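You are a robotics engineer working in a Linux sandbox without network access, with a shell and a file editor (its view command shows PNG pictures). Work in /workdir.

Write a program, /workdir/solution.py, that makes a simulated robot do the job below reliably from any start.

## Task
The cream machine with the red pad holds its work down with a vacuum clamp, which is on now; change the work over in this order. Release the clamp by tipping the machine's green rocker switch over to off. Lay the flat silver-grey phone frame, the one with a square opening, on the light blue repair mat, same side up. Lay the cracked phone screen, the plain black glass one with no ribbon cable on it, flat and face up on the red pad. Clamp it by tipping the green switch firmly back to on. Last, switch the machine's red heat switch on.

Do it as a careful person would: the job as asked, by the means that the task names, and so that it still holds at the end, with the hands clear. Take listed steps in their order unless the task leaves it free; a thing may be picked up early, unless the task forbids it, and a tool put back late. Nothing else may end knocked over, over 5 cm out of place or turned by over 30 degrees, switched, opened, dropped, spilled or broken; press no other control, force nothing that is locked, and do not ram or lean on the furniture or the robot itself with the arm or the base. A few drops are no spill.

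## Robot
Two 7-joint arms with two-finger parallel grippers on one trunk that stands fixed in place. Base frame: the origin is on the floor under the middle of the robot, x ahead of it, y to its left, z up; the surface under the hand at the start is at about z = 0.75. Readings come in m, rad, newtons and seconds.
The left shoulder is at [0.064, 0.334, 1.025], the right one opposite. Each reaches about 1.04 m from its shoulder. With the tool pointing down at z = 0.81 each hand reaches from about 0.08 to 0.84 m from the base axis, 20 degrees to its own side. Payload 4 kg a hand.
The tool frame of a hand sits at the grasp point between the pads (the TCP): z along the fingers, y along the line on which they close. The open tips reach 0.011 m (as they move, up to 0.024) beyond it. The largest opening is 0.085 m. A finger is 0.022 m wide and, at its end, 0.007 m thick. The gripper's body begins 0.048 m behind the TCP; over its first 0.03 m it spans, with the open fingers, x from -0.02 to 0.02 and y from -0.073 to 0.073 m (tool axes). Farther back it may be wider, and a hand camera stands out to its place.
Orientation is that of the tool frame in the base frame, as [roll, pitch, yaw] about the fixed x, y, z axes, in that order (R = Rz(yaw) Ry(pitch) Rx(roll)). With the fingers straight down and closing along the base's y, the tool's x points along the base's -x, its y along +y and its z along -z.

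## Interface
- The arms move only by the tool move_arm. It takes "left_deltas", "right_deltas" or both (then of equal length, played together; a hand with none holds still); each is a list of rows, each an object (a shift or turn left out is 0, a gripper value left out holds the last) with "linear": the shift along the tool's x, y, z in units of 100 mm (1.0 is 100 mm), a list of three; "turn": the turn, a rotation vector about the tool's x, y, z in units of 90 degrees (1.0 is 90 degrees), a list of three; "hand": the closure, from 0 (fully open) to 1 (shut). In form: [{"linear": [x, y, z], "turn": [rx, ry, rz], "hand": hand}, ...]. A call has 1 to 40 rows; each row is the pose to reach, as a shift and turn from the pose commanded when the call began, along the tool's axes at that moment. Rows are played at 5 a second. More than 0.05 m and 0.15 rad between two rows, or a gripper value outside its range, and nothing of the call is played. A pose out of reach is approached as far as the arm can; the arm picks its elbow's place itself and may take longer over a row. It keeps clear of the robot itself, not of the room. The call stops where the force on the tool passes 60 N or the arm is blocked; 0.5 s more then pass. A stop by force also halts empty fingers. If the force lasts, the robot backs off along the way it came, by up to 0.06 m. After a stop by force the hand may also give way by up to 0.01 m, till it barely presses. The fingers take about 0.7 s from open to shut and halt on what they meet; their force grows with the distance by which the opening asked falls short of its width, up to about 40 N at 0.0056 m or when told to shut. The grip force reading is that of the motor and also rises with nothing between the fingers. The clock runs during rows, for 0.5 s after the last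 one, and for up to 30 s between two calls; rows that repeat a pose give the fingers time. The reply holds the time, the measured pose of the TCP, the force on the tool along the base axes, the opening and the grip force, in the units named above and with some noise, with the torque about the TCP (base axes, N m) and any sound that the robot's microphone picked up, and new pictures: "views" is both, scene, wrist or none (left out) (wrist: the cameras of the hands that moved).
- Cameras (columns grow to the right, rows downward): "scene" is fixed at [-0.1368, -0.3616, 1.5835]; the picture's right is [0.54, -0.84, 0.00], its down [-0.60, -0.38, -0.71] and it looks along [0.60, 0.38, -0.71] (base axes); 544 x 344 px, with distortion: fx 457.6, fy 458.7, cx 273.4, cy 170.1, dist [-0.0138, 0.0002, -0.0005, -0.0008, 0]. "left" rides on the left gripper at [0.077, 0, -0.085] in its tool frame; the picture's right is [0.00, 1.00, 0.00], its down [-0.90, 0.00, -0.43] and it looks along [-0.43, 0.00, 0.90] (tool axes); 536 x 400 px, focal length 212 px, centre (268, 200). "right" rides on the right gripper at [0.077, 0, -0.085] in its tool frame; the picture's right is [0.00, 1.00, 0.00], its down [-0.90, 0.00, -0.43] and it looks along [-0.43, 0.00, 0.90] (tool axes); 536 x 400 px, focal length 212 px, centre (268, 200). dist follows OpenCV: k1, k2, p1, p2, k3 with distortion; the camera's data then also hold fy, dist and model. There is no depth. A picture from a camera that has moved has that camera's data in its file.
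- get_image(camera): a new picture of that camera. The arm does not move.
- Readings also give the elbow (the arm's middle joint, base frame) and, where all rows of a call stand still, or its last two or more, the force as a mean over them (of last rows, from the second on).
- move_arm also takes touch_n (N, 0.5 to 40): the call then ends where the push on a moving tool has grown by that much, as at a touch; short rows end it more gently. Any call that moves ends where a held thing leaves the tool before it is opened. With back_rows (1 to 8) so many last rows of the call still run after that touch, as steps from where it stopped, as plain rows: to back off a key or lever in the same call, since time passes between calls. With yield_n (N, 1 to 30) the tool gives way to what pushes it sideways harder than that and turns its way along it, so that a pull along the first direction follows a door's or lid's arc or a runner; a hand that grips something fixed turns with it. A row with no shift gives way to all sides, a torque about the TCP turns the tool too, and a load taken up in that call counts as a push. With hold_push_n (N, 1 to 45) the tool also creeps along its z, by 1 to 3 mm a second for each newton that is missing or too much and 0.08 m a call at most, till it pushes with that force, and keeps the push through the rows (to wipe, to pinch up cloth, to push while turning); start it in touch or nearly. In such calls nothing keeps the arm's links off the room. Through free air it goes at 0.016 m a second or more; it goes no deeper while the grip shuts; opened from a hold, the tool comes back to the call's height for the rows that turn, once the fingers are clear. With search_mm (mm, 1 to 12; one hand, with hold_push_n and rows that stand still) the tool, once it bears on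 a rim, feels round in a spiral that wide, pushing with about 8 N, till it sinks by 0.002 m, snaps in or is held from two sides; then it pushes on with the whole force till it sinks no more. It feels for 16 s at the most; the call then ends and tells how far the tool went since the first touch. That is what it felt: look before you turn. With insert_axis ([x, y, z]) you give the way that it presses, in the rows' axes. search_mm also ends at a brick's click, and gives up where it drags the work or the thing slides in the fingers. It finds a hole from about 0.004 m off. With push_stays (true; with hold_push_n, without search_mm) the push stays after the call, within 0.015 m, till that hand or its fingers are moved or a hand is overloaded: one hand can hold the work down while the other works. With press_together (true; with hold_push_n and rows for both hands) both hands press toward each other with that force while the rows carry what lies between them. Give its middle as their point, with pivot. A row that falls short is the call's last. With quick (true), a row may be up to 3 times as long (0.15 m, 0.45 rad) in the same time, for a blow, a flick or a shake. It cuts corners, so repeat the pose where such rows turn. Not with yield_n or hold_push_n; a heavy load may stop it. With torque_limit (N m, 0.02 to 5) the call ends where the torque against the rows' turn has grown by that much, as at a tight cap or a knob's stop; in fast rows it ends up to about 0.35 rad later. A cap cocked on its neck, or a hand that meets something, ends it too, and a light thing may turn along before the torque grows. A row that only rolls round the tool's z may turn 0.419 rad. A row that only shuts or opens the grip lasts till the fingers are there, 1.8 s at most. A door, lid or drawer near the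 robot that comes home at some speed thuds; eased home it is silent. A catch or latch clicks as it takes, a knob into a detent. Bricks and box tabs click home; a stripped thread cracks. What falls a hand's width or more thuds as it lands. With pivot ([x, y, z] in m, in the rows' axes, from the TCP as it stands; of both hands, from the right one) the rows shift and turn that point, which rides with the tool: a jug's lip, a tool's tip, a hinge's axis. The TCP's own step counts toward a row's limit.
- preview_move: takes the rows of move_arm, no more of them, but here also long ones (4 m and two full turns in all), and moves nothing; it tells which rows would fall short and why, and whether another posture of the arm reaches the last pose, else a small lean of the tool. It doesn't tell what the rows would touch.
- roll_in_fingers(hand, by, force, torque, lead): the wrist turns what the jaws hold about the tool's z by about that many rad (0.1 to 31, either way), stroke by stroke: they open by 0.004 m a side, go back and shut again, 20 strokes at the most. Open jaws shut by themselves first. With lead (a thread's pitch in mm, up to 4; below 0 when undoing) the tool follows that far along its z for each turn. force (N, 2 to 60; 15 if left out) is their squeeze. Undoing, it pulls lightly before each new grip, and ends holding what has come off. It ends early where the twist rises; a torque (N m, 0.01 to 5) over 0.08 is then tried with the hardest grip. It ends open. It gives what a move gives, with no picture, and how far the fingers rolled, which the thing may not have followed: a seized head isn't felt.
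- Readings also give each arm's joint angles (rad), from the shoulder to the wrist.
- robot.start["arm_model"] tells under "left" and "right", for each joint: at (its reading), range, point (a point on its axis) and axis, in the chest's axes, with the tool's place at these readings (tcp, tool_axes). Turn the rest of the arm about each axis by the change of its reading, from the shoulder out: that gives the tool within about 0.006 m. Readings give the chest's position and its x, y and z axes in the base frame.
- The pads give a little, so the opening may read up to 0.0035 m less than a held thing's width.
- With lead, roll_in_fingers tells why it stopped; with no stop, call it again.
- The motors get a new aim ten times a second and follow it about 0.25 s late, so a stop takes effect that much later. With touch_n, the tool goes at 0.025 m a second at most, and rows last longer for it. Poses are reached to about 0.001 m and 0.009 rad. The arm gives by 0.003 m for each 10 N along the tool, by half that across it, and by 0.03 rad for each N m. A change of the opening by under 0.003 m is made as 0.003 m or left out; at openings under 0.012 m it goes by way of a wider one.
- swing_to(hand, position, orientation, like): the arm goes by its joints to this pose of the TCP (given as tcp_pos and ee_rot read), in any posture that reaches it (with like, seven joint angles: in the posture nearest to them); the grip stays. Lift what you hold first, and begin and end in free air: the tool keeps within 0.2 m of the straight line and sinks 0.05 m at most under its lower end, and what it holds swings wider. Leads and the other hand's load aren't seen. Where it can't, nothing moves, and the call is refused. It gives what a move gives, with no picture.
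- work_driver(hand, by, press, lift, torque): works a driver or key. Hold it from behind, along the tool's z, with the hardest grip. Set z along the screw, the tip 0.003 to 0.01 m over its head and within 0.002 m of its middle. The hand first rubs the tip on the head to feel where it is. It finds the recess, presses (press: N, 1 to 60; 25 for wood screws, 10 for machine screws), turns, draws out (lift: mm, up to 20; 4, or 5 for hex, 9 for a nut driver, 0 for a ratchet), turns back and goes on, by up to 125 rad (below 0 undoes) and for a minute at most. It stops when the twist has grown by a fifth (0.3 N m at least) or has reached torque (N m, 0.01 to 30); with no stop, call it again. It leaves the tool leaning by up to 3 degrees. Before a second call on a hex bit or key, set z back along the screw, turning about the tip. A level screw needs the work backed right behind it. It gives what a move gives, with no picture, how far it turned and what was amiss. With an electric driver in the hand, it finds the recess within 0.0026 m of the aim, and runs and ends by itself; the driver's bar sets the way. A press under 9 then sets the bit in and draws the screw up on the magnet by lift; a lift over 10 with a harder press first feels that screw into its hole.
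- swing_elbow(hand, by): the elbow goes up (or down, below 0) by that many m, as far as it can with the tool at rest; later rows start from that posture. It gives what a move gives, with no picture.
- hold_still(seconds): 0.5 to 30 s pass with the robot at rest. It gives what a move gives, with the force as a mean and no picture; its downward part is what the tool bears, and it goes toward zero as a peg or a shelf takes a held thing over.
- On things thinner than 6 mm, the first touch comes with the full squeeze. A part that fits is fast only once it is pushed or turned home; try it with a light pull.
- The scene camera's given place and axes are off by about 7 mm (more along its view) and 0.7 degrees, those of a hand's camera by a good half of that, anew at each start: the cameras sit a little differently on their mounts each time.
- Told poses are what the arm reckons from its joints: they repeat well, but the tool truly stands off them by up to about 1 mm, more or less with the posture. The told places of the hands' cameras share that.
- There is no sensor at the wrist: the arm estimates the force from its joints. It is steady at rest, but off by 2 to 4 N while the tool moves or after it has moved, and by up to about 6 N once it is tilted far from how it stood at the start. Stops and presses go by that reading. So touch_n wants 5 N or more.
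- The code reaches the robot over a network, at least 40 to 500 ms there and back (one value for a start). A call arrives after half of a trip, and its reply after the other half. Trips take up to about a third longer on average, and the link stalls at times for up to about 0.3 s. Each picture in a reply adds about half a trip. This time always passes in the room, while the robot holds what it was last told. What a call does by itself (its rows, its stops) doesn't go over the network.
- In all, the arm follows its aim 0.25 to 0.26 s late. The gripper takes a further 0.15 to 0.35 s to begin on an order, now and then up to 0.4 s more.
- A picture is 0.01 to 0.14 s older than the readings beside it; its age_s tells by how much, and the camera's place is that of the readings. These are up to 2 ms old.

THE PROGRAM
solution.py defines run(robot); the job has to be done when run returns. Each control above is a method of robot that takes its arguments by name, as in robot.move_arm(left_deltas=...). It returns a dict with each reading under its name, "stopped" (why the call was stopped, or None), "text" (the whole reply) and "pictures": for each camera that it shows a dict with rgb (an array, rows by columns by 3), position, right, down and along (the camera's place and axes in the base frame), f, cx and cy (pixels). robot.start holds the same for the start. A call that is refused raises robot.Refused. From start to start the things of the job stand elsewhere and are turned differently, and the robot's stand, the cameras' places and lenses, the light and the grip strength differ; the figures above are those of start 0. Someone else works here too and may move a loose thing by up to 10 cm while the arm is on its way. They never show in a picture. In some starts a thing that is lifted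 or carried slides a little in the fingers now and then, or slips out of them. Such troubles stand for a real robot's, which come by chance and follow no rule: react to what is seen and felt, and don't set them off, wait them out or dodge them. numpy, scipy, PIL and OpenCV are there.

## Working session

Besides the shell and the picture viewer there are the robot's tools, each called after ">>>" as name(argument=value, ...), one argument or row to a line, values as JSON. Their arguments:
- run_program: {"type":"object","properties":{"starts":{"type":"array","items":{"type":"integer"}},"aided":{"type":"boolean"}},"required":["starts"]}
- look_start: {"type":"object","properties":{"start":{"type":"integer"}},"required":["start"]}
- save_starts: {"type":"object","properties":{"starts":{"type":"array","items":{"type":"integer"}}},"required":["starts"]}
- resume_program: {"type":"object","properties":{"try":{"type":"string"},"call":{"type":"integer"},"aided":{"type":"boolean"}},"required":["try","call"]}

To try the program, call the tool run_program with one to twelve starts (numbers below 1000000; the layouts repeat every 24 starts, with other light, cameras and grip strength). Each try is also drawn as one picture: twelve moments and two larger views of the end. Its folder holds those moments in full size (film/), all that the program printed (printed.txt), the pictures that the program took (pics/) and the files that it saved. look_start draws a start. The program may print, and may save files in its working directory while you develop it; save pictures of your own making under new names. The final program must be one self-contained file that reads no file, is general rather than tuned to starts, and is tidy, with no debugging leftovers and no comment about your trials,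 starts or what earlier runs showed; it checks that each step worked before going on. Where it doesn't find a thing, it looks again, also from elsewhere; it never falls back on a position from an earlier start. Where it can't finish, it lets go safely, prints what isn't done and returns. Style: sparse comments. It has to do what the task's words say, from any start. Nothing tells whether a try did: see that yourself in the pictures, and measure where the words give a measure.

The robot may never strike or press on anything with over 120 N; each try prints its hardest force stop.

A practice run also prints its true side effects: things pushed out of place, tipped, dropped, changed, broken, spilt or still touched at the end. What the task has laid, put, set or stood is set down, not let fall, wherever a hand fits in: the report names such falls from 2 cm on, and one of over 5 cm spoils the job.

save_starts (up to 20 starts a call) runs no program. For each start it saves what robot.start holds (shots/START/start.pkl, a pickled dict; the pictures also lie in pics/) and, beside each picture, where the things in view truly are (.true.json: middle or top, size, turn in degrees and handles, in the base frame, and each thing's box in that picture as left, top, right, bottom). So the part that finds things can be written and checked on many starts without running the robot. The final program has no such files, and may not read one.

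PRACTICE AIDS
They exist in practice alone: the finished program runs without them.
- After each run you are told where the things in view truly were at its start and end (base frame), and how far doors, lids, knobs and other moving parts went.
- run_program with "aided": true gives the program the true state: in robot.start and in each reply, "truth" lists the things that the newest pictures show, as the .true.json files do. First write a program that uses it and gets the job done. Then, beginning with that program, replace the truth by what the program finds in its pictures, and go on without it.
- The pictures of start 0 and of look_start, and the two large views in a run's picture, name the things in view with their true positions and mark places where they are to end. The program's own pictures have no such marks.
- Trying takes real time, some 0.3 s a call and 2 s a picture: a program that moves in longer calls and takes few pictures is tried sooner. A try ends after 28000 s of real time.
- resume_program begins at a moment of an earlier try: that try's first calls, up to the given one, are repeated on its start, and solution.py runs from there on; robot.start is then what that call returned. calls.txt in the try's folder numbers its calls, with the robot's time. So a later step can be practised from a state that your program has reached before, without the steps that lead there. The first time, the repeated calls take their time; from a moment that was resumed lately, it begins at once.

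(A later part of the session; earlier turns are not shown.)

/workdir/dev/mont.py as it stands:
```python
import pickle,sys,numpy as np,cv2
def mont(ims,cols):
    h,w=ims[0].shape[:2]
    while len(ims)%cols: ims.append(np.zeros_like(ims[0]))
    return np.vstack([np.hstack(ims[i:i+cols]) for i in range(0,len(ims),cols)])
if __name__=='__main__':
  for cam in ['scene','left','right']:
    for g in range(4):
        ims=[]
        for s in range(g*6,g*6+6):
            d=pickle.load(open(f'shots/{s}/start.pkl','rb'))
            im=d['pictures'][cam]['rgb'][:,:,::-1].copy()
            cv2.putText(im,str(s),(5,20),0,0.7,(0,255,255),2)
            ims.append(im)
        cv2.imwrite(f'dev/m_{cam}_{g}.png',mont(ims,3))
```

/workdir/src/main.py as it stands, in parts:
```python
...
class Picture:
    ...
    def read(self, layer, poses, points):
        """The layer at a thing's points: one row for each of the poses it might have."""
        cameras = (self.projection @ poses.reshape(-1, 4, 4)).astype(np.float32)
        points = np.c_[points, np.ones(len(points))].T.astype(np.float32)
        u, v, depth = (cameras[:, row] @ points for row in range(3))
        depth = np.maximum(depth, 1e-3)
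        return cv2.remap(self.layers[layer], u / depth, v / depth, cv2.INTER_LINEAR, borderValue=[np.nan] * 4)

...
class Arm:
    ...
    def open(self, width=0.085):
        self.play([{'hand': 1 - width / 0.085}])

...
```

```bash
cd /workdir && cat src/main.py
```

```text
"""Changes the work over on the heated screen separator, by the right hand and its camera."""
import itertools

import cv2
import numpy as np
from numpy.linalg import inv, norm
from scipy.ndimage import map_coordinates
from scipy.optimize import least_squares
from scipy.spatial.transform import Rotation

BENCH_Z = 0.75
MAT_Z = BENCH_Z + 0.003
PAD_Z = BENCH_Z + 0.080
SAFE_Z = PAD_Z + 0.043  # the tool passes over the machine from this height on
LOOKOUTS = [np.array((x, y)) for x in (0.40, 0.52) for y in (-0.25, -0.05, 0.13, 0.27, -0.45)]

# The machine's parts, from the middle of its pad; x points away from the control panel.
VACUUM_SWITCH = np.array([-0.100, 0.050, -0.016])
HEAT_SWITCH = np.array([-0.100, 0.080, -0.016])
DISPLAY = np.array([-0.100, -0.004, -0.022])

HALF_PLATE = np.array([0.080, 0.037])
FINGER = 0.013  # what an open finger takes up beside a plate

SHOULDER = np.array([0.064, -0.334, 1.025])
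LEFT_PARKED = (0.33, 0.52, 1.15)
EASY_YAW = -np.pi / 2
EASY_POSTURE = [0, 0.3, -0.2, 1.3, 0, 1.6, 1.3]
CAMERA_PITCH = 0.445  # the lean of the tool at which its camera looks straight down
HAND_POINTS = np.array([(x, y * side, z) for side in (-1, 0, 1) for xs, y, z in (
    ((-0.011, 0.011), 0.050, 0.010), ((-0.011, 0.011), 0.058, -0.020), ((-0.022, 0.022), 0.073, -0.050),
    ((-0.030, 0.100), 0.060, -0.080), ((-0.042, 0.042), 0.040, -0.110)) for x in xs])
# The part of the hand camera's picture that the gripper may cover, and the window between its open fingers.
GRIPPER = np.array([(0, 280), (150, 214), (386, 214), (536, 280), (536, 400), (0, 400)])
WINDOW = np.s_[:312, 212:324]


class Unfinished(Exception):
    pass


# Geometry: poses are 4x4 matrices.

def rigid(position=(0, 0, 0), turn=(0, 0, 0)):
    position, turn = np.broadcast_arrays(position, turn)
    pose = np.zeros(position.shape[:-1] + (4, 4))
    pose[..., :3, :3] = Rotation.from_rotvec(turn.astype(float)).as_matrix()
    pose[..., :3, 3] = position
    pose[..., 3, 3] = 1
    return pose


def shift(x=0.0, y=0.0, z=0.0):
    return rigid((x, y, z))


def level(position, yaw):
    return rigid(position, (0, 0, yaw))


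ENDS = (level((0, 0, 0), 0), level((0, 0, 0), np.pi))


def at(pose, points=(0, 0, 0)):
    return np.asarray(points) @ pose[:3, :3].T + pose[:3, 3]


def yaw_of(pose):
    """Heading, in a range that the wrist can turn through without meeting its stop."""
    return (np.arctan2(-pose[0, 1], pose[1, 1]) - 0.3) % (2 * np.pi) - 2 * np.pi + 0.3


def tilt_of(pose):
    return np.arccos(np.clip(pose[2, 2], -1, 1))


def turn_between(a, b):
    return Rotation.from_matrix(a[:3, :3].T @ b[:3, :3]).as_rotvec()


def spaced(length, step):
    return np.linspace(-length / 2, length / 2, max(2, round(length / step) + 1))


def patch(length, width, step, middle=(0, 0, 0)):
    return np.array([(x, y, 0) for x in spaced(length, step) for y in spaced(width, step)]) + middle


def outline(length, width, step, middle=(0, 0, 0), corner=0.008):
    """Points along a rectangle's sides, short of its corners, and their outward normals."""
    sides = [((x, s * width / 2, 0), (0, s, 0)) for s in (-1, 1) for x in spaced(length - 2 * corner, step)]
    ends = [((s * length / 2, y, 0), (s, 0, 0)) for s in (-1, 1) for y in spaced(width - 2 * corner, step)]
    points, normals = np.array(sides + ends).transpose(1, 0, 2)
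    return np.array([points + middle, normals])


def ramp(value, low, high):
    return np.clip((value - low) / (high - low), 0, 1)


# Vision

class Picture:
    """A hand camera's picture, sorted into colours. What the gripper hides reads as NaN."""

    def __init__(self, shot, mount_error, close_up=False):
        self.rgb = np.ascontiguousarray(shot['rgb'], np.uint8)
        self.lens = np.array([[shot['f'], 0, shot['cx'] - 0.5], [0, shot['f'], shot['cy'] - 0.5], [0, 0, 1]])
        self.told_pose = np.eye(4)
        self.told_pose[:3] = np.transpose([shot[key] for key in ('right', 'down', 'along', 'position')])
        self.pose = self.told_pose @ mount_error
        self.projection = self.lens @ inv(self.pose)[:3]

        rgb = cv2.GaussianBlur(self.rgb.astype(np.float32), (0, 0), 0.7)
        hue, saturation, value = cv2.split(cv2.cvtColor(rgb, cv2.COLOR_RGB2HSV))
        saturation *= value / (value + 25)

        def tint(middle, spread, least):
            off = abs((hue - middle + 180) % 360 - 180)
            return ramp(off, spread + 4, spread - 4) * ramp(saturation, least - 0.1, least + 0.1)

        neutral = ramp(saturation, 0.28, 0.16)
        self.layers = {
            'red': tint(2, 18, 0.35), 'amber': tint(35, 20, 0.35), 'green': tint(142, 28, 0.3),
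            'cyan': tint(194, 14, 0.42), 'plain': ramp(saturation, 0.35, 0.5),
            'grey': neutral * ramp(value, 20, 55), 'black': neutral * (1 - 0.4 * ramp(value, 50, 100)),
            'glow': ramp(rgb[..., 0], 60, 220),
            'colour': rgb @ np.float32([[1, 0, 0.1], [-1, -1, 0.15], [0, 1, 0.1]]) / 150}
        hidden = cv2.fillPoly(np.zeros(value.shape, np.uint8), [GRIPPER], 1) > 0
        hidden[WINDOW] &= close_up
        for layer in self.layers.values():
            layer[hidden] = np.nan

    def read(self, layer, poses, points):
        """The layer at a thing's points: one row for each of the poses it might have."""
        cameras = (self.projection @ poses.reshape(-1, 4, 4)).astype(np.float32)
        points = np.c_[points, np.ones(len(points))].T.astype(np.float32)
        u, v, depth = (cameras[:, row] @ points for row in range(3))
        depth = np.maximum(depth, 1e-3)
        return cv2.remap(self.layers[layer], u / depth, v / depth, cv2.INTER_LINEAR, borderValue=[np.nan] * 4)

    def pixel_size(self, pose):
        return norm(at(pose) - at(self.pose)) / self.lens[0, 0]

    def across(self, layer, poses, edge, gap):
        points, normals = edge
        return self.read(layer, poses, points - gap * normals) - self.read(layer, poses, points + gap * normals)


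def mean(values, unseen):
    return np.where(np.isnan(values), unseen, values).mean(axis=1)


class Thing:
    """A shape of known size, found by searching for the pose that scores best in a picture."""
    colour, spot, heights, pitch, enough = None, (0, 0, 0), (), 0.01, 0.5
    freedom = (0.01, 0.01, 0, 0, 0, 0.1)

    def score(self, picture, poses, gap):
        raise NotImplementedError

    def fits(self, picture, pose):
        return self.score(picture, pose, 0.003)[0] > self.enough

    def refine(self, picture, pose, freedom, gaps=(0.008, 0.005, 0.003, 0.0015), count=300):
        random = np.random.default_rng(0)
        best = random.normal(size=(30, 6)) * freedom
        best -= best.mean(axis=0)
        for gap in np.repeat(gaps, 5):
            spread = random.normal(size=(count, 30)) @ (best - best.mean(axis=0)) / 5
            tries = best[:10].mean(axis=0) + spread + random.normal(size=(count, 6)) * freedom * gap * 10
            scores = self.score(picture, pose @ rigid(tries[:, :3], tries[:, 3:]), gap)
            best = tries[np.argsort(-scores)[:30]]
        return pose @ rigid(*best[:10].mean(axis=0).reshape(2, 3))

    def guesses(self, picture, height, count=4):
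        places = patch(0.7, 0.7, self.pitch, (*at(picture.pose)[:2], height + self.spot[2]))
        places = places[picture.read(self.colour, np.eye(4), places)[0] > 0.5]
        if not len(places):
            return
        poses = [level(places, yaw) @ rigid(np.negative(self.spot)) for yaw in np.radians(range(0, 360, 10))]
        scores = np.concatenate([self.score(picture, some, max(self.pitch, 0.008)) for some in poses])
        poses = np.concatenate(poses)
        for _ in range(count):
            if scores.max() > self.enough / 3:
                best = poses[scores.argmax()]
                scores[(norm(poses[:, :3, 3] - at(best), axis=1) < 0.04) & (poses[:, :3, 0] @ best[:3, 0] > self.alike)] = 0
                yield best

    def find(self, picture, *hints, possible=lambda pose: True):
        guesses = [*hints, *(guess for height in self.heights for guess in self.guesses(picture, height))]
        found = [self.refine(picture, guess, self.freedom) for guess in guesses]
        found = [pose for pose in found if self.fits(picture, pose) and possible(pose)]
        return max(found, key=lambda pose: self.score(picture, pose, 0.002)[0], default=None)


class Machine(Thing):
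    name, colour, spot, heights, pitch, enough = 'machine', 'green', VACUUM_SWITCH, (PAD_Z,), 0.005, 0.3
    alike = -2
    pad = outline(0.104, 0.190, 0.008)
    rocker = outline(0.022, 0.014, 0.004, corner=0.003)

    def score(self, picture, poses, gap):
        score = np.sqrt(np.maximum(mean(picture.across('red', poses, self.pad, gap), 0.1), 0))
        for colour, middle in (('green', VACUUM_SWITCH), ('red', HEAT_SWITCH)):
            edge = mean(picture.across(colour, poses @ rigid(middle), self.rocker, min(gap, 0.005)), 0)
            score = score * np.maximum(edge, 0) ** 0.25
        return score


class Mat(Thing):
    name, colour, heights, pitch, enough = 'repair mat', 'cyan', (MAT_Z,), 0.02, 0.4
    alike = -2
    size = (0.30, 0.45)
    flat_to = (0.080, 0.210)  # its trays and its ruler begin here
    edge = outline(*size, 0.015)
    face = patch(0.28, 0.43, 0.04)

    def score(self, picture, poses, gap):
        return mean(picture.across('cyan', poses, self.edge, 2 * gap), 0.3) * np.sqrt(mean(picture.read('cyan', poses, self.face), 0.7))


class Plate(Thing):
    """A flat phone part. Its pose is the middle of its top face, with x along its length."""
    heights, enough = (MAT_Z, (MAT_Z + PAD_Z) / 2, PAD_Z), 0.5
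    freedom = (0.012, 0.008, 0.015, 0.15, 0.35, 0.1)

    def __init__(self, name, colour, size, opening=None):
        self.name, self.colour = name, colour
        self.length, self.width, self.thickness = size
        self.spot = (0.02, 0, 0)
        self.alike = 0 if opening else -2
        self.fine_edge = outline(self.length, self.width, 0.003)
        self.fine_face = patch(self.length - 0.010, self.width - 0.010, 0.003)
        if opening:
            length, width, middle = opening
            self.fine_edge = np.hstack([self.fine_edge, outline(length, width, 0.003, (middle, 0, 0), 0.005)])
            solid = abs(self.fine_face[:, :2] - (middle, 0)) > (length / 2 + 0.004, width / 2 + 0.004)
            self.fine_face = self.fine_face[solid.any(axis=1)]
        self.edge, self.face = self.fine_edge[:, ::4], self.fine_face[::17]

    def score(self, picture, poses, gap):
        step = picture.across('colour', poses, self.edge, gap)
        contrast = np.einsum('ijk,ijk->ij', step, step)
        edge = mean(contrast / (contrast + 0.04), 0.4)
        return edge * mean(picture.read(self.colour, poses, self.face), 0.85) ** 2

    def edges_near(self, picture, pose):
        """Where along each normal of the outline the colour steps most, and whether clearly."""
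        points, normals = self.fine_edge
        pixel = picture.pixel_size(pose)
        offsets = np.arange(-3, 3.1, 0.25) * pixel
        steps = np.array([norm(picture.across('colour', pose, (points + offset * normals, normals), pixel)[0], axis=1)
                          for offset in offsets])
        weights = np.nan_to_num(steps) ** 6 + 1e-12
        return offsets @ weights / weights.sum(axis=0), steps.max(axis=0)

    def refine(self, picture, pose, freedom, **options):
        pose = super().refine(picture, pose, freedom, **options)
        points, normals = self.fine_edge
        for _ in range(3):
            offsets, steps = self.edges_near(picture, pose)
            clear = steps > 0.12
            rays = at(pose, points + offsets[:, None] * normals)[clear] - at(picture.pose)

            def misfit(change):
                back = inv(pose @ rigid(*(change * freedom).reshape(2, 3)))
                eye, ways = at(back @ picture.pose), rays @ back[:3, :3].T
                hits = eye - ways * eye[2] / ways[:, 2:]
                return np.r_[np.sum((hits - points[clear]) * normals[clear], axis=1) * 1000, 0.1 * change]

            change = least_squares(misfit, np.zeros(6), loss='cauchy', f_scale=0.4).x
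            pose = pose @ rigid(*(change * freedom).reshape(2, 3))
        return pose

    def fits(self, picture, pose, in_view=0.6):
        """A sharp outline, the right colour, and no amber ribbon cable as the spare displays have."""
        offsets, steps = self.edges_near(picture, pose)
        seen = ~np.isnan(steps)
        sharp = (steps > 0.12) & (abs(offsets) < 1.3 * picture.pixel_size(pose))
        return (seen.mean() > in_view and sharp.sum() > 0.75 * seen.sum()
                and mean(picture.read(self.colour, pose, self.fine_face), 0.8)[0] > 0.7
                and mean(picture.read('amber', pose, self.fine_face), 0)[0] < 0.01)

    def follow(self, picture, pose, freedom):
        """The pose measured anew in a close-up, which shows only one end; None if it isn't there."""
        pose = self.refine(picture, pose, freedom)
        return pose if self.fits(picture, pose, in_view=0.2) else None


MACHINE, MAT = Machine(), Mat()
FRAME = Plate('phone frame', 'grey', (0.158, 0.074, 0.0025), opening=(0.060, 0.049, -0.030))
SCREEN = Plate('cracked screen', 'black', (0.160, 0.0735, 0.0017))


def settled(plate, pose):
    """The pose laid exactly flat if the plate rests on the bench, the mat or the pad."""
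    for height in (MAT_Z, PAD_Z):
        if abs(pose[2, 3] - plate.thickness - height) < 0.007 and tilt_of(pose) < 0.06:
            return level((*at(pose)[:2], height + plate.thickness), yaw_of(pose))
    return pose


def depth_in(machine, points):
    """How far the deepest of the points lies inside the machine's body."""
    x, y, z = at(inv(machine), points).T
    top = np.where(x > -0.06, 0, -0.012)
    return np.min([x + 0.14, 0.066 - x, 0.111 - abs(y), top - z], axis=0).max()


def can_rest(plate, pose, machine):
    """Whether the bench, the small things on it or the machine could hold the plate in this pose."""
    points = at(pose, plate.fine_face)
    low, high = points[:, 2].min() - BENCH_Z, points[:, 2].max() - BENCH_Z
    return low > -0.02 and (high < 0.04 or depth_in(machine, points) > -0.012)


def close_to(a, b, distance, angle):
    """Whether two poses agree, counting a half turn about the upright as none."""
    turns = [norm(turn_between(a, b @ end)) for end in ENDS]
    return norm(at(a) - at(b)) < distance and min(turns) < angle


def calibrate(pictures):
    """The camera's error on its mount: the one for which rays to the same feature meet."""
    sift = cv2.SIFT_create(1500, contrastThreshold=0.03, enable_precise_upscale=True)
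    features = [sift.detectAndCompute(cv2.cvtColor(p.rgb, cv2.COLOR_RGB2GRAY), None) for p in pictures]
    cameras, rays = [], []
    for (a, (spots_a, looks_a)), (b, (spots_b, looks_b)) in itertools.combinations(zip(pictures, features), 2):
        for best, second in cv2.BFMatcher().knnMatch(looks_a, looks_b, 2):
            if best.distance < 0.78 * second.distance:
< truncated lines 333-447 >
..., 0)) for p in pictures])
    bare = np.nanmedian(colours[:, inside > 0], axis=(0, 1))
    share = colours @ bare / (bare @ bare)
    odd = (share < 0.55) | (share * norm(bare) < 0.97 * norm(colours, axis=3))
    taken = (odd.any(axis=0) | np.isnan(share).all(axis=0)) & (inside > 0.007)
    inside = np.minimum(inside, (MAT.flat_to - cells[..., :2]).min(axis=2))
    if vacated is not None:
        taken &= (abs(at(inv(vacated) @ mat, cells)[..., :2]) > HALF_PLATE + 0.006).any(axis=2)
    _, blobs, sizes, _ = cv2.connectedComponentsWithStats(taken.astype(np.uint8))
    taken &= sizes[blobs, cv2.CC_STAT_AREA] * cell ** 2 > litter ** 2
    clear = (cv2.distanceTransform((~taken).astype(np.uint8), cv2.DIST_L2, 5) - 0.5) * cell

    def least(values, spots, points):
        x, y = np.moveaxis(spots[:, :2, :3] @ points.T + spots[:, :2, 3:], 1, 0)
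        return map_coordinates(values, [(x - xs[0]) / cell, (y - ys[0]) / cell], order=1, mode='nearest').min(axis=1)

    body = np.vstack([patch(0.14, 0.06, 0.01), outline(*2 * HALF_PLATE, 0.005, corner=0.004)[0]])
    fingers = patch(0.032, 0.100, 0.008, (0.011, 0, 0))
    middles = cells[::2, ::2][np.minimum(clear, inside)[::2, ::2] > HALF_PLATE[1]]
    spots = np.concatenate([level(middles, EASY_YAW - yaw_of(mat) + turn) for turn in spaced(2.8, 0.1)])
    spots = spots[overreach(mat @ spots @ edge_grip(FRAME)) == 0]
    room = np.minimum(least(np.minimum(clear, inside), spots, body), least(clear, spots, fingers))
    return mat @ spots[room > 0.003], room[room > 0.003]


def two_spots(spots, room):
    """The pair of spots that leaves most room all round, or None."""
    every = len(spots) // 1500 + 1
    spots, room = spots[::every], room[::every]
    along, across = spots[:, :2, 0], spots[:, :2, 1]
    apart = spots[None, :, :2, 3] - spots[:, None, :2, 3]
    cos, sin = abs(along @ along.T), abs(across @ along.T)
    length, width = HALF_PLATE
    gap = np.maximum(abs(np.einsum('ijk,ik->ij', apart, along)) - length * (1 + cos) - (width + FINGER) * sin,
                     abs(np.einsum('ijk,ik->ij', apart, across)) - width * (1 + cos) - length * sin - FINGER)
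    worst = np.minimum(np.maximum(gap, gap.T) / 2, np.minimum.outer(room, room))
    if worst.size and worst.max() > 0.004:
        return spots[list(np.unravel_index(worst.argmax(), worst.shape))]
    return None


# The job

class Job:
    def __init__(self, robot):
        self.robot = robot
        self.arm = Arm(robot, 'right')
        self.mount_error = np.eye(4)
        self.poses = {}  # where each thing was last seen
        self.holding = False
        self.doubted = np.eye(4)  # where a last look before gripping did not show the plate

    # Looking

    def picture(self, close_up=False):
        return Picture(self.robot.get_image(camera='right')['pictures']['right'], self.mount_error, close_up)

    def look(self, target, distance):
        """A picture from above the target, or from as near there as the arm comfortably reaches."""
        view = viewing(target, distance)
        for _ in range(3):
            outward = at(view, (0, 0, -0.31)) - SHOULDER
            view[:2, 3] += outward[:2] / norm(outward[:2]) * overreach(view) * np.sign(0.5 - norm(outward))
        view[2, 3] = max(view[2, 3], SAFE_Z)
        self.arm.rise(SAFE_Z)
        if not (self.arm.travel(view) and self.arm.reached(view)):
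            self.arm.unwind()
            self.arm.travel(view)
        return self.picture()

    def look_down(self, place, height):
        return self.look(level((*place[:2], BENCH_Z), EASY_YAW), height)

    def find(self, thing, picture, *hints):
        if isinstance(thing, Plate):
            return thing.find(picture, *hints, possible=lambda pose: can_rest(thing, pose, self.poses[MACHINE]))
        return thing.find(picture, *hints)

    def sightings(self, thing):
        """Where the thing may be: where it was last seen, then what views along the bench show."""
        near = at(self.arm.pose)[:2]
        places = LOOKOUTS
        if thing in self.poses:
            near = at(self.poses[thing])[:2]
            places = [near - (0, 0.04), *LOOKOUTS]
            yield self.poses[thing]
        for height in (0.36, 0.27):
            for place in sorted(places, key=lambda place: norm(place - near)):
                pose = self.find(thing, self.look_down(place, height))
                if pose is not None:
                    yield pose

    def locate(self, thing, view_of):
        """Finds the thing and measures it in a picture that is taken squarely on it."""
        for guess in self.sightings(thing):
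            for _ in range(3):
                picture = view_of(guess)
                pose = self.find(thing, picture, guess)
                if pose is None:
                    break
                if close_to(pose, guess, 0.025, 0.25):
                    self.poses[thing] = pose
                    return pose, picture
                guess = pose
        raise Unfinished(f'the {thing.name} was not found')

    def locate_plate(self, plate):
        def view_of(pose):
            return self.look(min((pose @ end for end in ENDS), key=lambda p: self.awkwardness(viewing(p, 0.23))), 0.23)

        self.poses[plate] = settled(plate, self.locate(plate, view_of)[0])
        return self.poses[plate]

    def locate_machine(self):
        return self.locate(MACHINE, lambda machine: self.look_down(at(machine, (-0.045, -0.035, 0)), 0.27))

    def display(self):
        """How the machine's display glows, point by point."""
        machine, picture = self.locate_machine()
        return np.nan_to_num(picture.read('glow', machine, patch(0.020, 0.060, 0.0005, DISPLAY))).reshape(41, -1)

    def awkwardness(self, tool):
        return awkwardness(tool, self.poses[MACHINE])

    def get_ready(self):
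        Arm(self.robot, 'left').move(level(LEFT_PARKED, 0.8) @ leaning(0))
        self.arm.unwind()
        for machine in self.sightings(MACHINE):
            self.poses[MACHINE] = machine
            target = at(machine, (-0.02, 0.10, -0.01))
            pictures = [self.look_down(target + (0, side, 0), 0.33) for side in (-0.09, 0.12)]
            for yaw, lean in ((-0.2, -0.5), (-1.6, 0.5), (-3.0, -0.5), (-1.6, -0.5)):
                pictures.append(self.look(level(target, yaw) @ rigid(turn=(0, lean, 0)), 0.23))
            error = calibrate(pictures)
            if error is not None:
                self.mount_error = error
                return
        raise Unfinished('the hand camera could not be calibrated on the machine')

    # Switches

    def tip(self, switch, on, worked):
        """Presses one end of a rocker with the shut fingertips until the display shows the change."""
        before = self.display()
        for force in (10, 14, 18):
            end = self.poses[MACHINE] @ level(switch + (0.0165 if on else -0.0165, 0, 0), np.pi)
            press = end @ leaning(0) @ shift(z=-0.024)
            self.arm.open(0)
            if self.arm.travel(shift(z=0.045) @ press) and self.arm.move(shift(z=0.008) @ press, step=0.01):
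                self.arm.move(shift(z=-0.012) @ press, step=0.001, touch_n=force)
            self.arm.rise(SAFE_Z + 0.01)
            self.arm.open()
            if worked(before, self.display()):
                return
        raise Unfinished('the display does not show that the switch went over')

    # Plates

    def choose_grip(self, plate, pose, goal, picture):
        """The easiest grip that suits both picking up and laying down, and which way round to lay the plate."""
        options = []
        for offset, pitch, end, flip in itertools.product((0, -0.015, 0.015, -0.03, 0.03), (CAMERA_PITCH, 0.22, 0.7), ENDS, ENDS):
            grip = end @ edge_grip(plate, offset, pitch)
            soles = at(end, np.vstack([patch(0.02, 0.008, 0.004, (offset + 0.008, side, 0)) for side in (-0.046, 0.046)]))
            clutter = 1 - mean(picture.read('plain', pose, soles), 1)[0] if pose[2, 3] < MAT_Z + 0.025 else 0
            cost = (self.awkwardness(pose @ grip) + self.awkwardness(goal @ flip @ grip)
                    + 30 * abs(offset) + 3 * abs(pitch - CAMERA_PITCH) + 3 * clutter)
            options.append((cost, grip, goal @ flip))
        return min(options, key=lambda option: option[0])[1:]

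    def lower(self, goal, direction, beyond):
        """Feels down to the goal and up to so much beyond it. Gives the height over the goal of a touch, or None."""
        height = None
        for force in (5, 7):
            if self.arm.move(rigid(-beyond * direction) @ goal, step=0.001, touch_n=force):
                return None
            height = (at(self.arm.pose) - at(goal)) @ direction
            if height < 0.011 - beyond:
                break
        return height

    def pick(self, plate, pose, grip):
        """Grips the plate by its long edges. False if it has gone from there or the fingers miss it."""
        up = pose[:3, 2]
        if not self.arm.travel(rigid(0.07 * up) @ pose @ grip):
            return False
        if not self.arm.move(rigid(0.012 * up) @ pose @ grip, step=0.01, touch_n=12):
            return False
        closer = plate.follow(self.picture(close_up=True), pose, (0.004, 0.004, 0, 0, 0, 0.04))
        if closer is not None:
            pose = closer
        elif not close_to(pose, self.doubted, 0.005, 0.05):
            self.doubted = pose
            return False
        self.arm.move(rigid(0.004 * up) @ pose @ grip, step=0.005, touch_n=12)
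        touch = self.lower(pose @ grip, up, 0.011)
        self.arm.move(rigid((0.006 if touch is None else 0.0025) * up) @ self.arm.pose)
        self.arm.open(0.065)
        self.holding = abs(self.arm.width - plate.width) < 0.004
        return self.holding

    def carry(self, plate, in_hand, goal):
        """Takes the held plate to the goal and sets it down. False if it gets away before that."""
        start = self.arm.pose @ in_hand
        over_mat = all(self.on_mat(plate, pose) for pose in (start, goal))
        height = max(start[2, 3], MAT_Z if over_mat else PAD_Z) + 0.025
        lifted = shift(z=height - start[2, 3]) @ start
        way = [(lifted, 0.02), (shift(z=height - goal[2, 3]) @ goal, 0.03), (shift(z=0.012) @ goal, 0.015)]
        if tilt_of(start) > 0.1:
            way.insert(1, (level(at(lifted), yaw_of(start)), 0.02))
        for pose, step in way:
            arrived = self.arm.travel(pose @ inv(in_hand), step)
            self.poses[plate] = self.arm.pose @ in_hand
            self.holding = self.arm.width > plate.width - 0.005
            if not self.holding:
                return False
            if not arrived:
                self.let_go()
                return False
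            slid = plate.follow(self.picture(close_up=True), self.poses[plate], (0.006, 0.001, 0.001, 0, 0.08, 0.01))
            if slid is not None and not close_to(slid, self.poses[plate], 0.003, 0.05):
                in_hand = inv(self.arm.pose) @ slid
        self.lower(goal @ inv(in_hand), goal[:3, 2], 0.007)
        self.poses[plate] = goal
        return self.arm.width > plate.width - 0.005

    def let_go(self):
        """Sets whatever is held down where it is, and lifts the open hand clear."""
        if self.holding:
            self.arm.move(shift(z=BENCH_Z - self.arm.pose[2, 3]) @ self.arm.pose, step=0.003, touch_n=6)
        self.release()

    def release(self):
        self.arm.open()
        self.holding = False
        self.arm.rise(SAFE_Z)

    def lay(self, plate, spot):
        """Lays the plate flat at the spot, and takes it up again until it is seen to lie there."""
        goal = spot @ shift(z=plate.thickness)
        pose = self.locate_plate(plate)
        for _ in range(7):
            grip, goal = self.choose_grip(plate, pose, goal, self.picture())
            set_down = self.pick(plate, pose, grip) and self.carry(plate, inv(grip), goal)
            self.release()
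            pose = self.locate_plate(plate)
            if set_down and close_to(pose, goal, 0.007, 0.07):
                return
        raise Unfinished(f'the {plate.name} does not lie where it should')

    def on_mat(self, plate, pose):
        rim = at(inv(self.poses[MAT]) @ pose, plate.edge[0])
        return bool((abs(rim) < (*np.divide(MAT.size, 2), 0.03)).all())

    def room_for_frame(self):
        """A clear spot on the mat. If there is none, the screen is first moved along the mat to make one."""
        for _ in range(3):
            mat, _ = self.locate(MAT, lambda pose: self.look_down(at(pose) - (0, 0.08, 0), 0.36))
            self.poses[MAT] = mat = mat @ ENDS[int(mat[0, 0] < 0)]
            pictures = [self.look_down(at(mat, (-0.05, side, 0)), 0.25) for side in (-0.14, 0.04)]
            screen = self.find(SCREEN, pictures[1])
            if screen is not None:
                self.poses[SCREEN] = screen
            for litter in (0.004, 0.010, 0.020):
                spots, room = free_spots(mat, pictures, litter)
                if len(spots):
                    return spots[room.argmax()]
                screen = self.locate_plate(SCREEN) if screen is None else screen
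                pair = two_spots(*free_spots(mat, pictures, litter, screen))
                if pair is not None:
                    self.lay(SCREEN, min(pair, key=lambda spot: norm(at(spot) - at(screen))))
                    break
        raise Unfinished('there is no room for the frame on the mat')

    # The steps

    def release_clamp(self):
        self.get_ready()
        self.tip(VACUUM_SWITCH, False, lambda before, after: not lit(after))

    def pad(self):
        return self.poses[MACHINE] @ level((0, 0, 0), EASY_YAW)

    def lay_frame(self):
        self.poses[FRAME] = self.pad()
        self.lay(FRAME, self.room_for_frame())

    def lay_screen(self):
        self.lay(SCREEN, self.pad())

    def clamp(self):
        self.tip(VACUUM_SWITCH, True, lambda before, after: lit(after))

    def switch_heat_on(self):
        self.tip(HEAT_SWITCH, True, lambda before, after: lit(after) and not same_text(before, after))


def lit(display):
    return display.mean() > 0.05


def same_text(display, other):
    return cv2.matchTemplate(display, other[6:-6, 6:-6], cv2.TM_CCOEFF_NORMED).max() > 0.75


def run(robot):
    job = Job(robot)
    steps = [('release the clamp', job.release_clamp),
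             ('lay the frame on the mat', job.lay_frame),
             ('lay the screen on the pad', job.lay_screen),
             ('clamp the screen', job.clamp),
             ('switch the heat on', job.switch_heat_on)]
    for done, (_, step) in enumerate(steps):
        try:
            step()
        except (Unfinished, robot.Refused) as trouble:
            job.let_go()
            print(f'Stopped: {trouble}. Not done: {", ".join(name for name, _ in steps[done:])}.')
            return
    print('Done: the frame is on the mat, the screen is clamped on the pad and the heat is on.')
```

```bash
cd /workdir && cat src/devtail.py && ls runs dev
```

```text
# ---- development logging only ----
import pickle, time
_OUT = open('out.txt', 'w'); _LOG = []; _S = {'clock': 0, 'truth': {}}
np.set_printoptions(suppress=True, linewidth=200, precision=3)
def _o(*a): print('%6.1f' % _S['clock'], *a, file=_OUT, flush=True)
def _p(T): return 'None' if T is None else '%s y%.1f t%.1f' % (at(T).round(4), np.degrees(yaw_of(T)), np.degrees(tilt_of(T)))
def _t(thing):
    t = _S['truth'].get({'phone frame': 'phone midframe', 'cracked screen': 'cracked phone screen', 'machine': 'separator pad', 'repair mat': 'silicone repair mat'}[thing.name])
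    return '' if not t else 'TRUE %s %s %s' % (t.get('centre', t.get('top')), t['yaw'], t.get('tilt'))
def _wrap(owner, name, after):
    get, put = (owner.get, owner.__setitem__) if isinstance(owner, dict) else (lambda n: getattr(owner, n), lambda n, v: setattr(owner, n, v))
    f = get(name)
    def g(*a, **k):
        r = f(*a, **k); after(r, *a, **k); return r
    put(name, g)
def _note(r, self, reply):
    _S['clock'] = reply['clock']; _S['r'] = reply
    if reply.get('stopped'): _o('  stop', reply['stopped'][15:90].replace('(right hand): ', '').split(' on the tool changed')[0], at(self.pose).round(4), reply[self.side + '_contact_force'], 'w', self.width)
_wrap(Arm, 'note', _note)
_wrap(Arm, 'unwind', lambda r, s: _o('swing', _S['r']['right_joint angles']))
def _picture(self, close_up=False):
    r = self.robot.get_image(camera='right')
    _S['truth'] = {t['name']: t for t in r.get('truth') or []}
    _LOG.append(dict(tag='%d' % _S['clock'], side='right', pic=r['pictures']['right'], err=self.mount_error, truth=r.get('truth'), pose=self.arm.pose, q=_S['r']['right_joint angles']))
    return Picture(r['pictures']['right'], self.mount_error, close_up)
Job.picture = _picture
_wrap(globals(), 'calibrate', lambda r, p: _o('calib', None if r is None else (at(r) * 1e3, turn_between(np.eye(4), r) * 1e3)))
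_wrap(globals(), 'free_spots', lambda r, *a: _o('spots', a[2], len(r[0]), r[1].max() if len(r[1]) else 0))
_wrap(Job, 'locate', lambda r, s, thing, v: _o('located #%d' % (len(_LOG) - 1), thing.name, _p(r[0]), _t(thing)))
def _disp(r, s):
    _o('display %.3f' % r.mean(), '%.2f' % cv2.matchTemplate(r, _S['d'][6:-6, 6:-6], cv2.TM_CCOEFF_NORMED).max() if 'd' in _S and r.any() and _S['d'].any() else ''); _S['d'] = r
_wrap(Job, 'display', _disp)
_wrap(Job, 'lower', lambda r, *a, **k: _o('lower', r and round(r * 1e3, 1)))
_wrap(Job, 'choose_grip', lambda r, s, pl, pose, *a: _o('grip', _p(r[0]), 'goal', _p(r[1])))
_wrap(Job, 'pick', lambda r, s, *a: _o('pick', r, s.arm.width, _S['r']['right_grip_force'], _S['r']['right_joint angles']))
_wrap(Job, 'carry', lambda r, s, *a: _o('carry', r, s.arm.width))
def _ref(r, s, picture, pose, freedom, **k):
    if freedom is not s.freedom:
        d = inv(pose) @ r; _o('  refit #%d' % (len(_LOG) - 1), (at(d) * 1e3).round(1), np.degrees(turn_between(pose, r)).round(1), s.fits(picture, r, .2), at(r).round(4), _t(s))
_wrap(Plate, 'refine', _ref)
_run = run
def run(robot):
    try: _run(robot)
    finally: pickle.dump(_LOG, open('log.pkl', 'wb'))
dev:
aided1.py
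aided2.py
base.py
cal.py
cal2.py
data.py
geo.py
m_left_0.png
m_left_1.png
m_left_2.png
m_left_3.png
m_right_0.png
m_right_1.png
m_right_2.png
m_right_3.png
m_scene_0.png
m_scene_1.png
m_scene_2.png
m_scene_3.png
mont.py
showlog.py
t1.py
t2.py
t3.py
t4.py
t5.py
t6.py
t7.py
v.png
v2.png

runs:
003_start0
004_start0
005_start0
006_start0
007_start0
008_start0
009_start1
010_start24
011_start24
012_start24
013_start24
014_start24
015_start24
016_start24
017_start0
018_start19
018_start2
019_start16
019_start3
019_start4
019_start5
019_start6
019_start7
020_start16
020_start4
```

```bash
cd /workdir && sed -n 322,452p src/main.py
```

```text
def calibrate(pictures):
    """The camera's error on its mount: the one for which rays to the same feature meet."""
    sift = cv2.SIFT_create(1500, contrastThreshold=0.03, enable_precise_upscale=True)
    features = [sift.detectAndCompute(cv2.cvtColor(p.rgb, cv2.COLOR_RGB2GRAY), None) for p in pictures]
    cameras, rays = [], []
    for (a, (spots_a, looks_a)), (b, (spots_b, looks_b)) in itertools.combinations(zip(pictures, features), 2):
        for best, second in cv2.BFMatcher().knnMatch(looks_a, looks_b, 2):
            if best.distance < 0.78 * second.distance:
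                cameras.append((a.told_pose, b.told_pose))
                rays.append(((*spots_a[best.queryIdx].pt, 1), (*spots_b[best.trainIdx].pt, 1)))
    cameras, rays = np.array(cameras), np.array(rays) @ inv(pictures[0].lens).T
    rays /= norm(rays, axis=2, keepdims=True)

    def misses(error):
        true = cameras @ rigid(error[:3], error[3:])
        a, b = np.einsum('nkij,nkj->kni', true[..., :3, :3], rays)
        base = true[:, 1, :3, 3] - true[:, 0, :3, 3]
        lever = np.hypot(norm(np.cross(base, a), axis=1), norm(np.cross(base, b), axis=1))
        return np.sum(base * np.cross(a, b), axis=1) / lever * pictures[0].lens[0, 0]

    error, usual = np.zeros(6), np.repeat([0.004, 0.008], 3)
    for limit in (30, 3, 1, 0.8):
        good = abs(misses(error)) < limit
        error = least_squares(lambda e: np.r_[misses(e)[good], 0.3 * e / usual], error,
                              loss='soft_l1', f_scale=0.3, x_scale=usual).x
    return rigid(error[:3], error[3:]) if good.sum() > 100 else None


# The hand

def leaning(pitch):
    return rigid(turn=(0, np.pi + pitch, 0))


def edge_grip(plate, offset=0.0, pitch=CAMERA_PITCH):
    """The tool in a plate's frame. Upright fingers ride over a plate; a leaning pad's corner gets its edge."""
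    return shift(offset, 0, -plate.thickness) @ leaning(pitch) @ shift(0.011, 0, -0.0151)


def viewing(target, distance):
    return target @ shift(z=distance) @ leaning(CAMERA_PITCH) @ shift(-0.077, 0, 0.085)


def overreach(tools):
    distance = norm(tools[..., :3, 3] - 0.31 * tools[..., :3, 2] - SHOULDER, axis=-1)
    return np.maximum(0, np.maximum(distance - 0.69, 0.28 - distance))


def awkwardness(tool, machine):
    """A cost for a tool pose that is hard to reach or that puts part of the hand into the machine."""
    yaw, lean = yaw_of(tool), np.pi - tilt_of(tool)
    return (300 * max(depth_in(machine, at(tool, HAND_POINTS)), 0) + 200 * overreach(tool)
            + 30 * max(lean - 0.8, 0) + 0.5 * abs(yaw - EASY_YAW) + 10 * (not -5.4 < yaw < 0.15))


class Arm:
    def __init__(self, robot, side):
        self.robot, self.side = robot, side
        self.note(robot.start)

    def note(self, reply):
        turn = Rotation.from_euler('xyz', reply[f'{self.side}_ee_rot']).as_rotvec()
        self.pose = rigid(reply[f'{self.side}_tcp_pos'], turn)
        self.width = reply[f'{self.side}_width']
        return not reply.get('stopped')

    def play(self, rows, **options):
        return self.note(self.robot.move_arm(**{f'{self.side}_deltas': rows}, **options))

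    def open(self, width=0.085):
        self.play([{'hand': 1 - width / 0.085}])

    def move(self, goal, step=0.04, **options):
        """Goes straight to the goal and comes to rest. False if something stopped it."""
        for _ in range(4):
            way, turn = at(inv(self.pose) @ goal), turn_between(self.pose, goal)
            count = int(np.ceil(max(norm(way) / step, norm(turn) / 0.13, 1)))
            shares = np.minimum(np.arange(1, count + 3) / count, 1)[:40]
            rows = [{'linear': (share * way / 0.1).tolist(), 'turn': (share * turn / (np.pi / 2)).tolist()}
                    for share in shares]
            if not self.play(rows, **options):
                return False
            if count <= 40:
                return True
        return False

    def rise(self, height):
        if self.pose[2, 3] < height - 0.005:
            self.move(shift(z=height - self.pose[2, 3]) @ self.pose, step=0.025)

    def travel(self, goal, step=0.04):
        """Like move, but a wide turn goes the way round that the wrist allows."""
        turn = yaw_of(goal) - yaw_of(self.pose)
        if abs(turn) > 2.5:
            halfway = rigid(turn=(0, 0, turn / 2)) @ self.pose
            halfway[:3, 3] = (at(self.pose) + at(goal)) / 2
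            if not self.move(halfway, step):
                return False
        return self.move(goal, step)

    def reached(self, goal):
        return norm(at(self.pose) - at(goal)) < 0.008 and norm(turn_between(self.pose, goal)) < 0.05

    def unwind(self):
        """Goes high over the bench by the joints, into a posture with the elbow up and the wrist free to turn."""
        goal = viewing(level((*LOOKOUTS[0], BENCH_Z), EASY_YAW), 0.44)
        self.rise(goal[2, 3] - 0.08)
        try:
            self.note(self.robot.swing_to(hand=self.side, position=at(goal).tolist(), like=EASY_POSTURE,
                                          orientation=Rotation.from_matrix(goal[:3, :3]).as_euler('xyz').tolist()))
        except self.robot.Refused:
            self.travel(goal)


# Room on the mat

def free_spots(mat, pictures, litter, vacated=None):
    """Poses at which a plate and the fingers beside it meet nothing, and the room around each."""
    cell = 0.002
    xs, ys = (spaced(side + 0.08, cell) for side in MAT.size)
    cells = np.stack(np.meshgrid(xs, ys, 0, indexing='ij'), axis=-1)[:, :, 0]
    inside = (np.divide(MAT.size, 2) - abs(cells[..., :2])).min(axis=2)
    colours = np.array([p.read('colour', mat @ rigid(cells[:, 0] * (1, 0, 0)), cells[0] * (0, 1, 0)) for p in pictures])
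    bare = np.nanmedian(colours[:, inside > 0], axis=(0, 1))
    share = colours @ bare / (bare @ bare)
    odd = (share < 0.55) | (share * norm(bare) < 0.97 * norm(colours, axis=3))
    taken = (odd.any(axis=0) | np.isnan(share).all(axis=0)) & (inside > 0.007)
    inside = np.minimum(inside, (MAT.flat_to - cells[..., :2]).min(axis=2))
    if vacated is not None:
```

```bash
cd /workdir && sed -i 's/not close_to(slid, self.poses\[plate\], 0.003, 0.05)/not close_to(slid, self.poses[plate], 0.005, 0.07)/' src/main.py && cat src/main.py src/devtail.py > solution.py && python -c "import ast;ast.parse(open('solution.py').read())" && cat dev/showlog.py
```

```text
import pickle,sys,numpy as np,cv2
sys.path.insert(0,'/workdir/dev')
from mont import mont
L=pickle.load(open(sys.argv[1]+'/log.pkl','rb'))
idx=[int(a) for a in sys.argv[2:]] or range(len(L))
ims=[]
for i in idx:
    e=L[i]; im=e['pic']['rgb'][:,:,::-1].copy(); cv2.putText(im,f"{i} {e['tag']}",(5,390),0,0.6,(0,255,255),2); ims.append(im)
cv2.imwrite('/workdir/dev/v.png',mont(ims,3 if len(ims)>4 else 2 if len(ims)>1 else 1))
```

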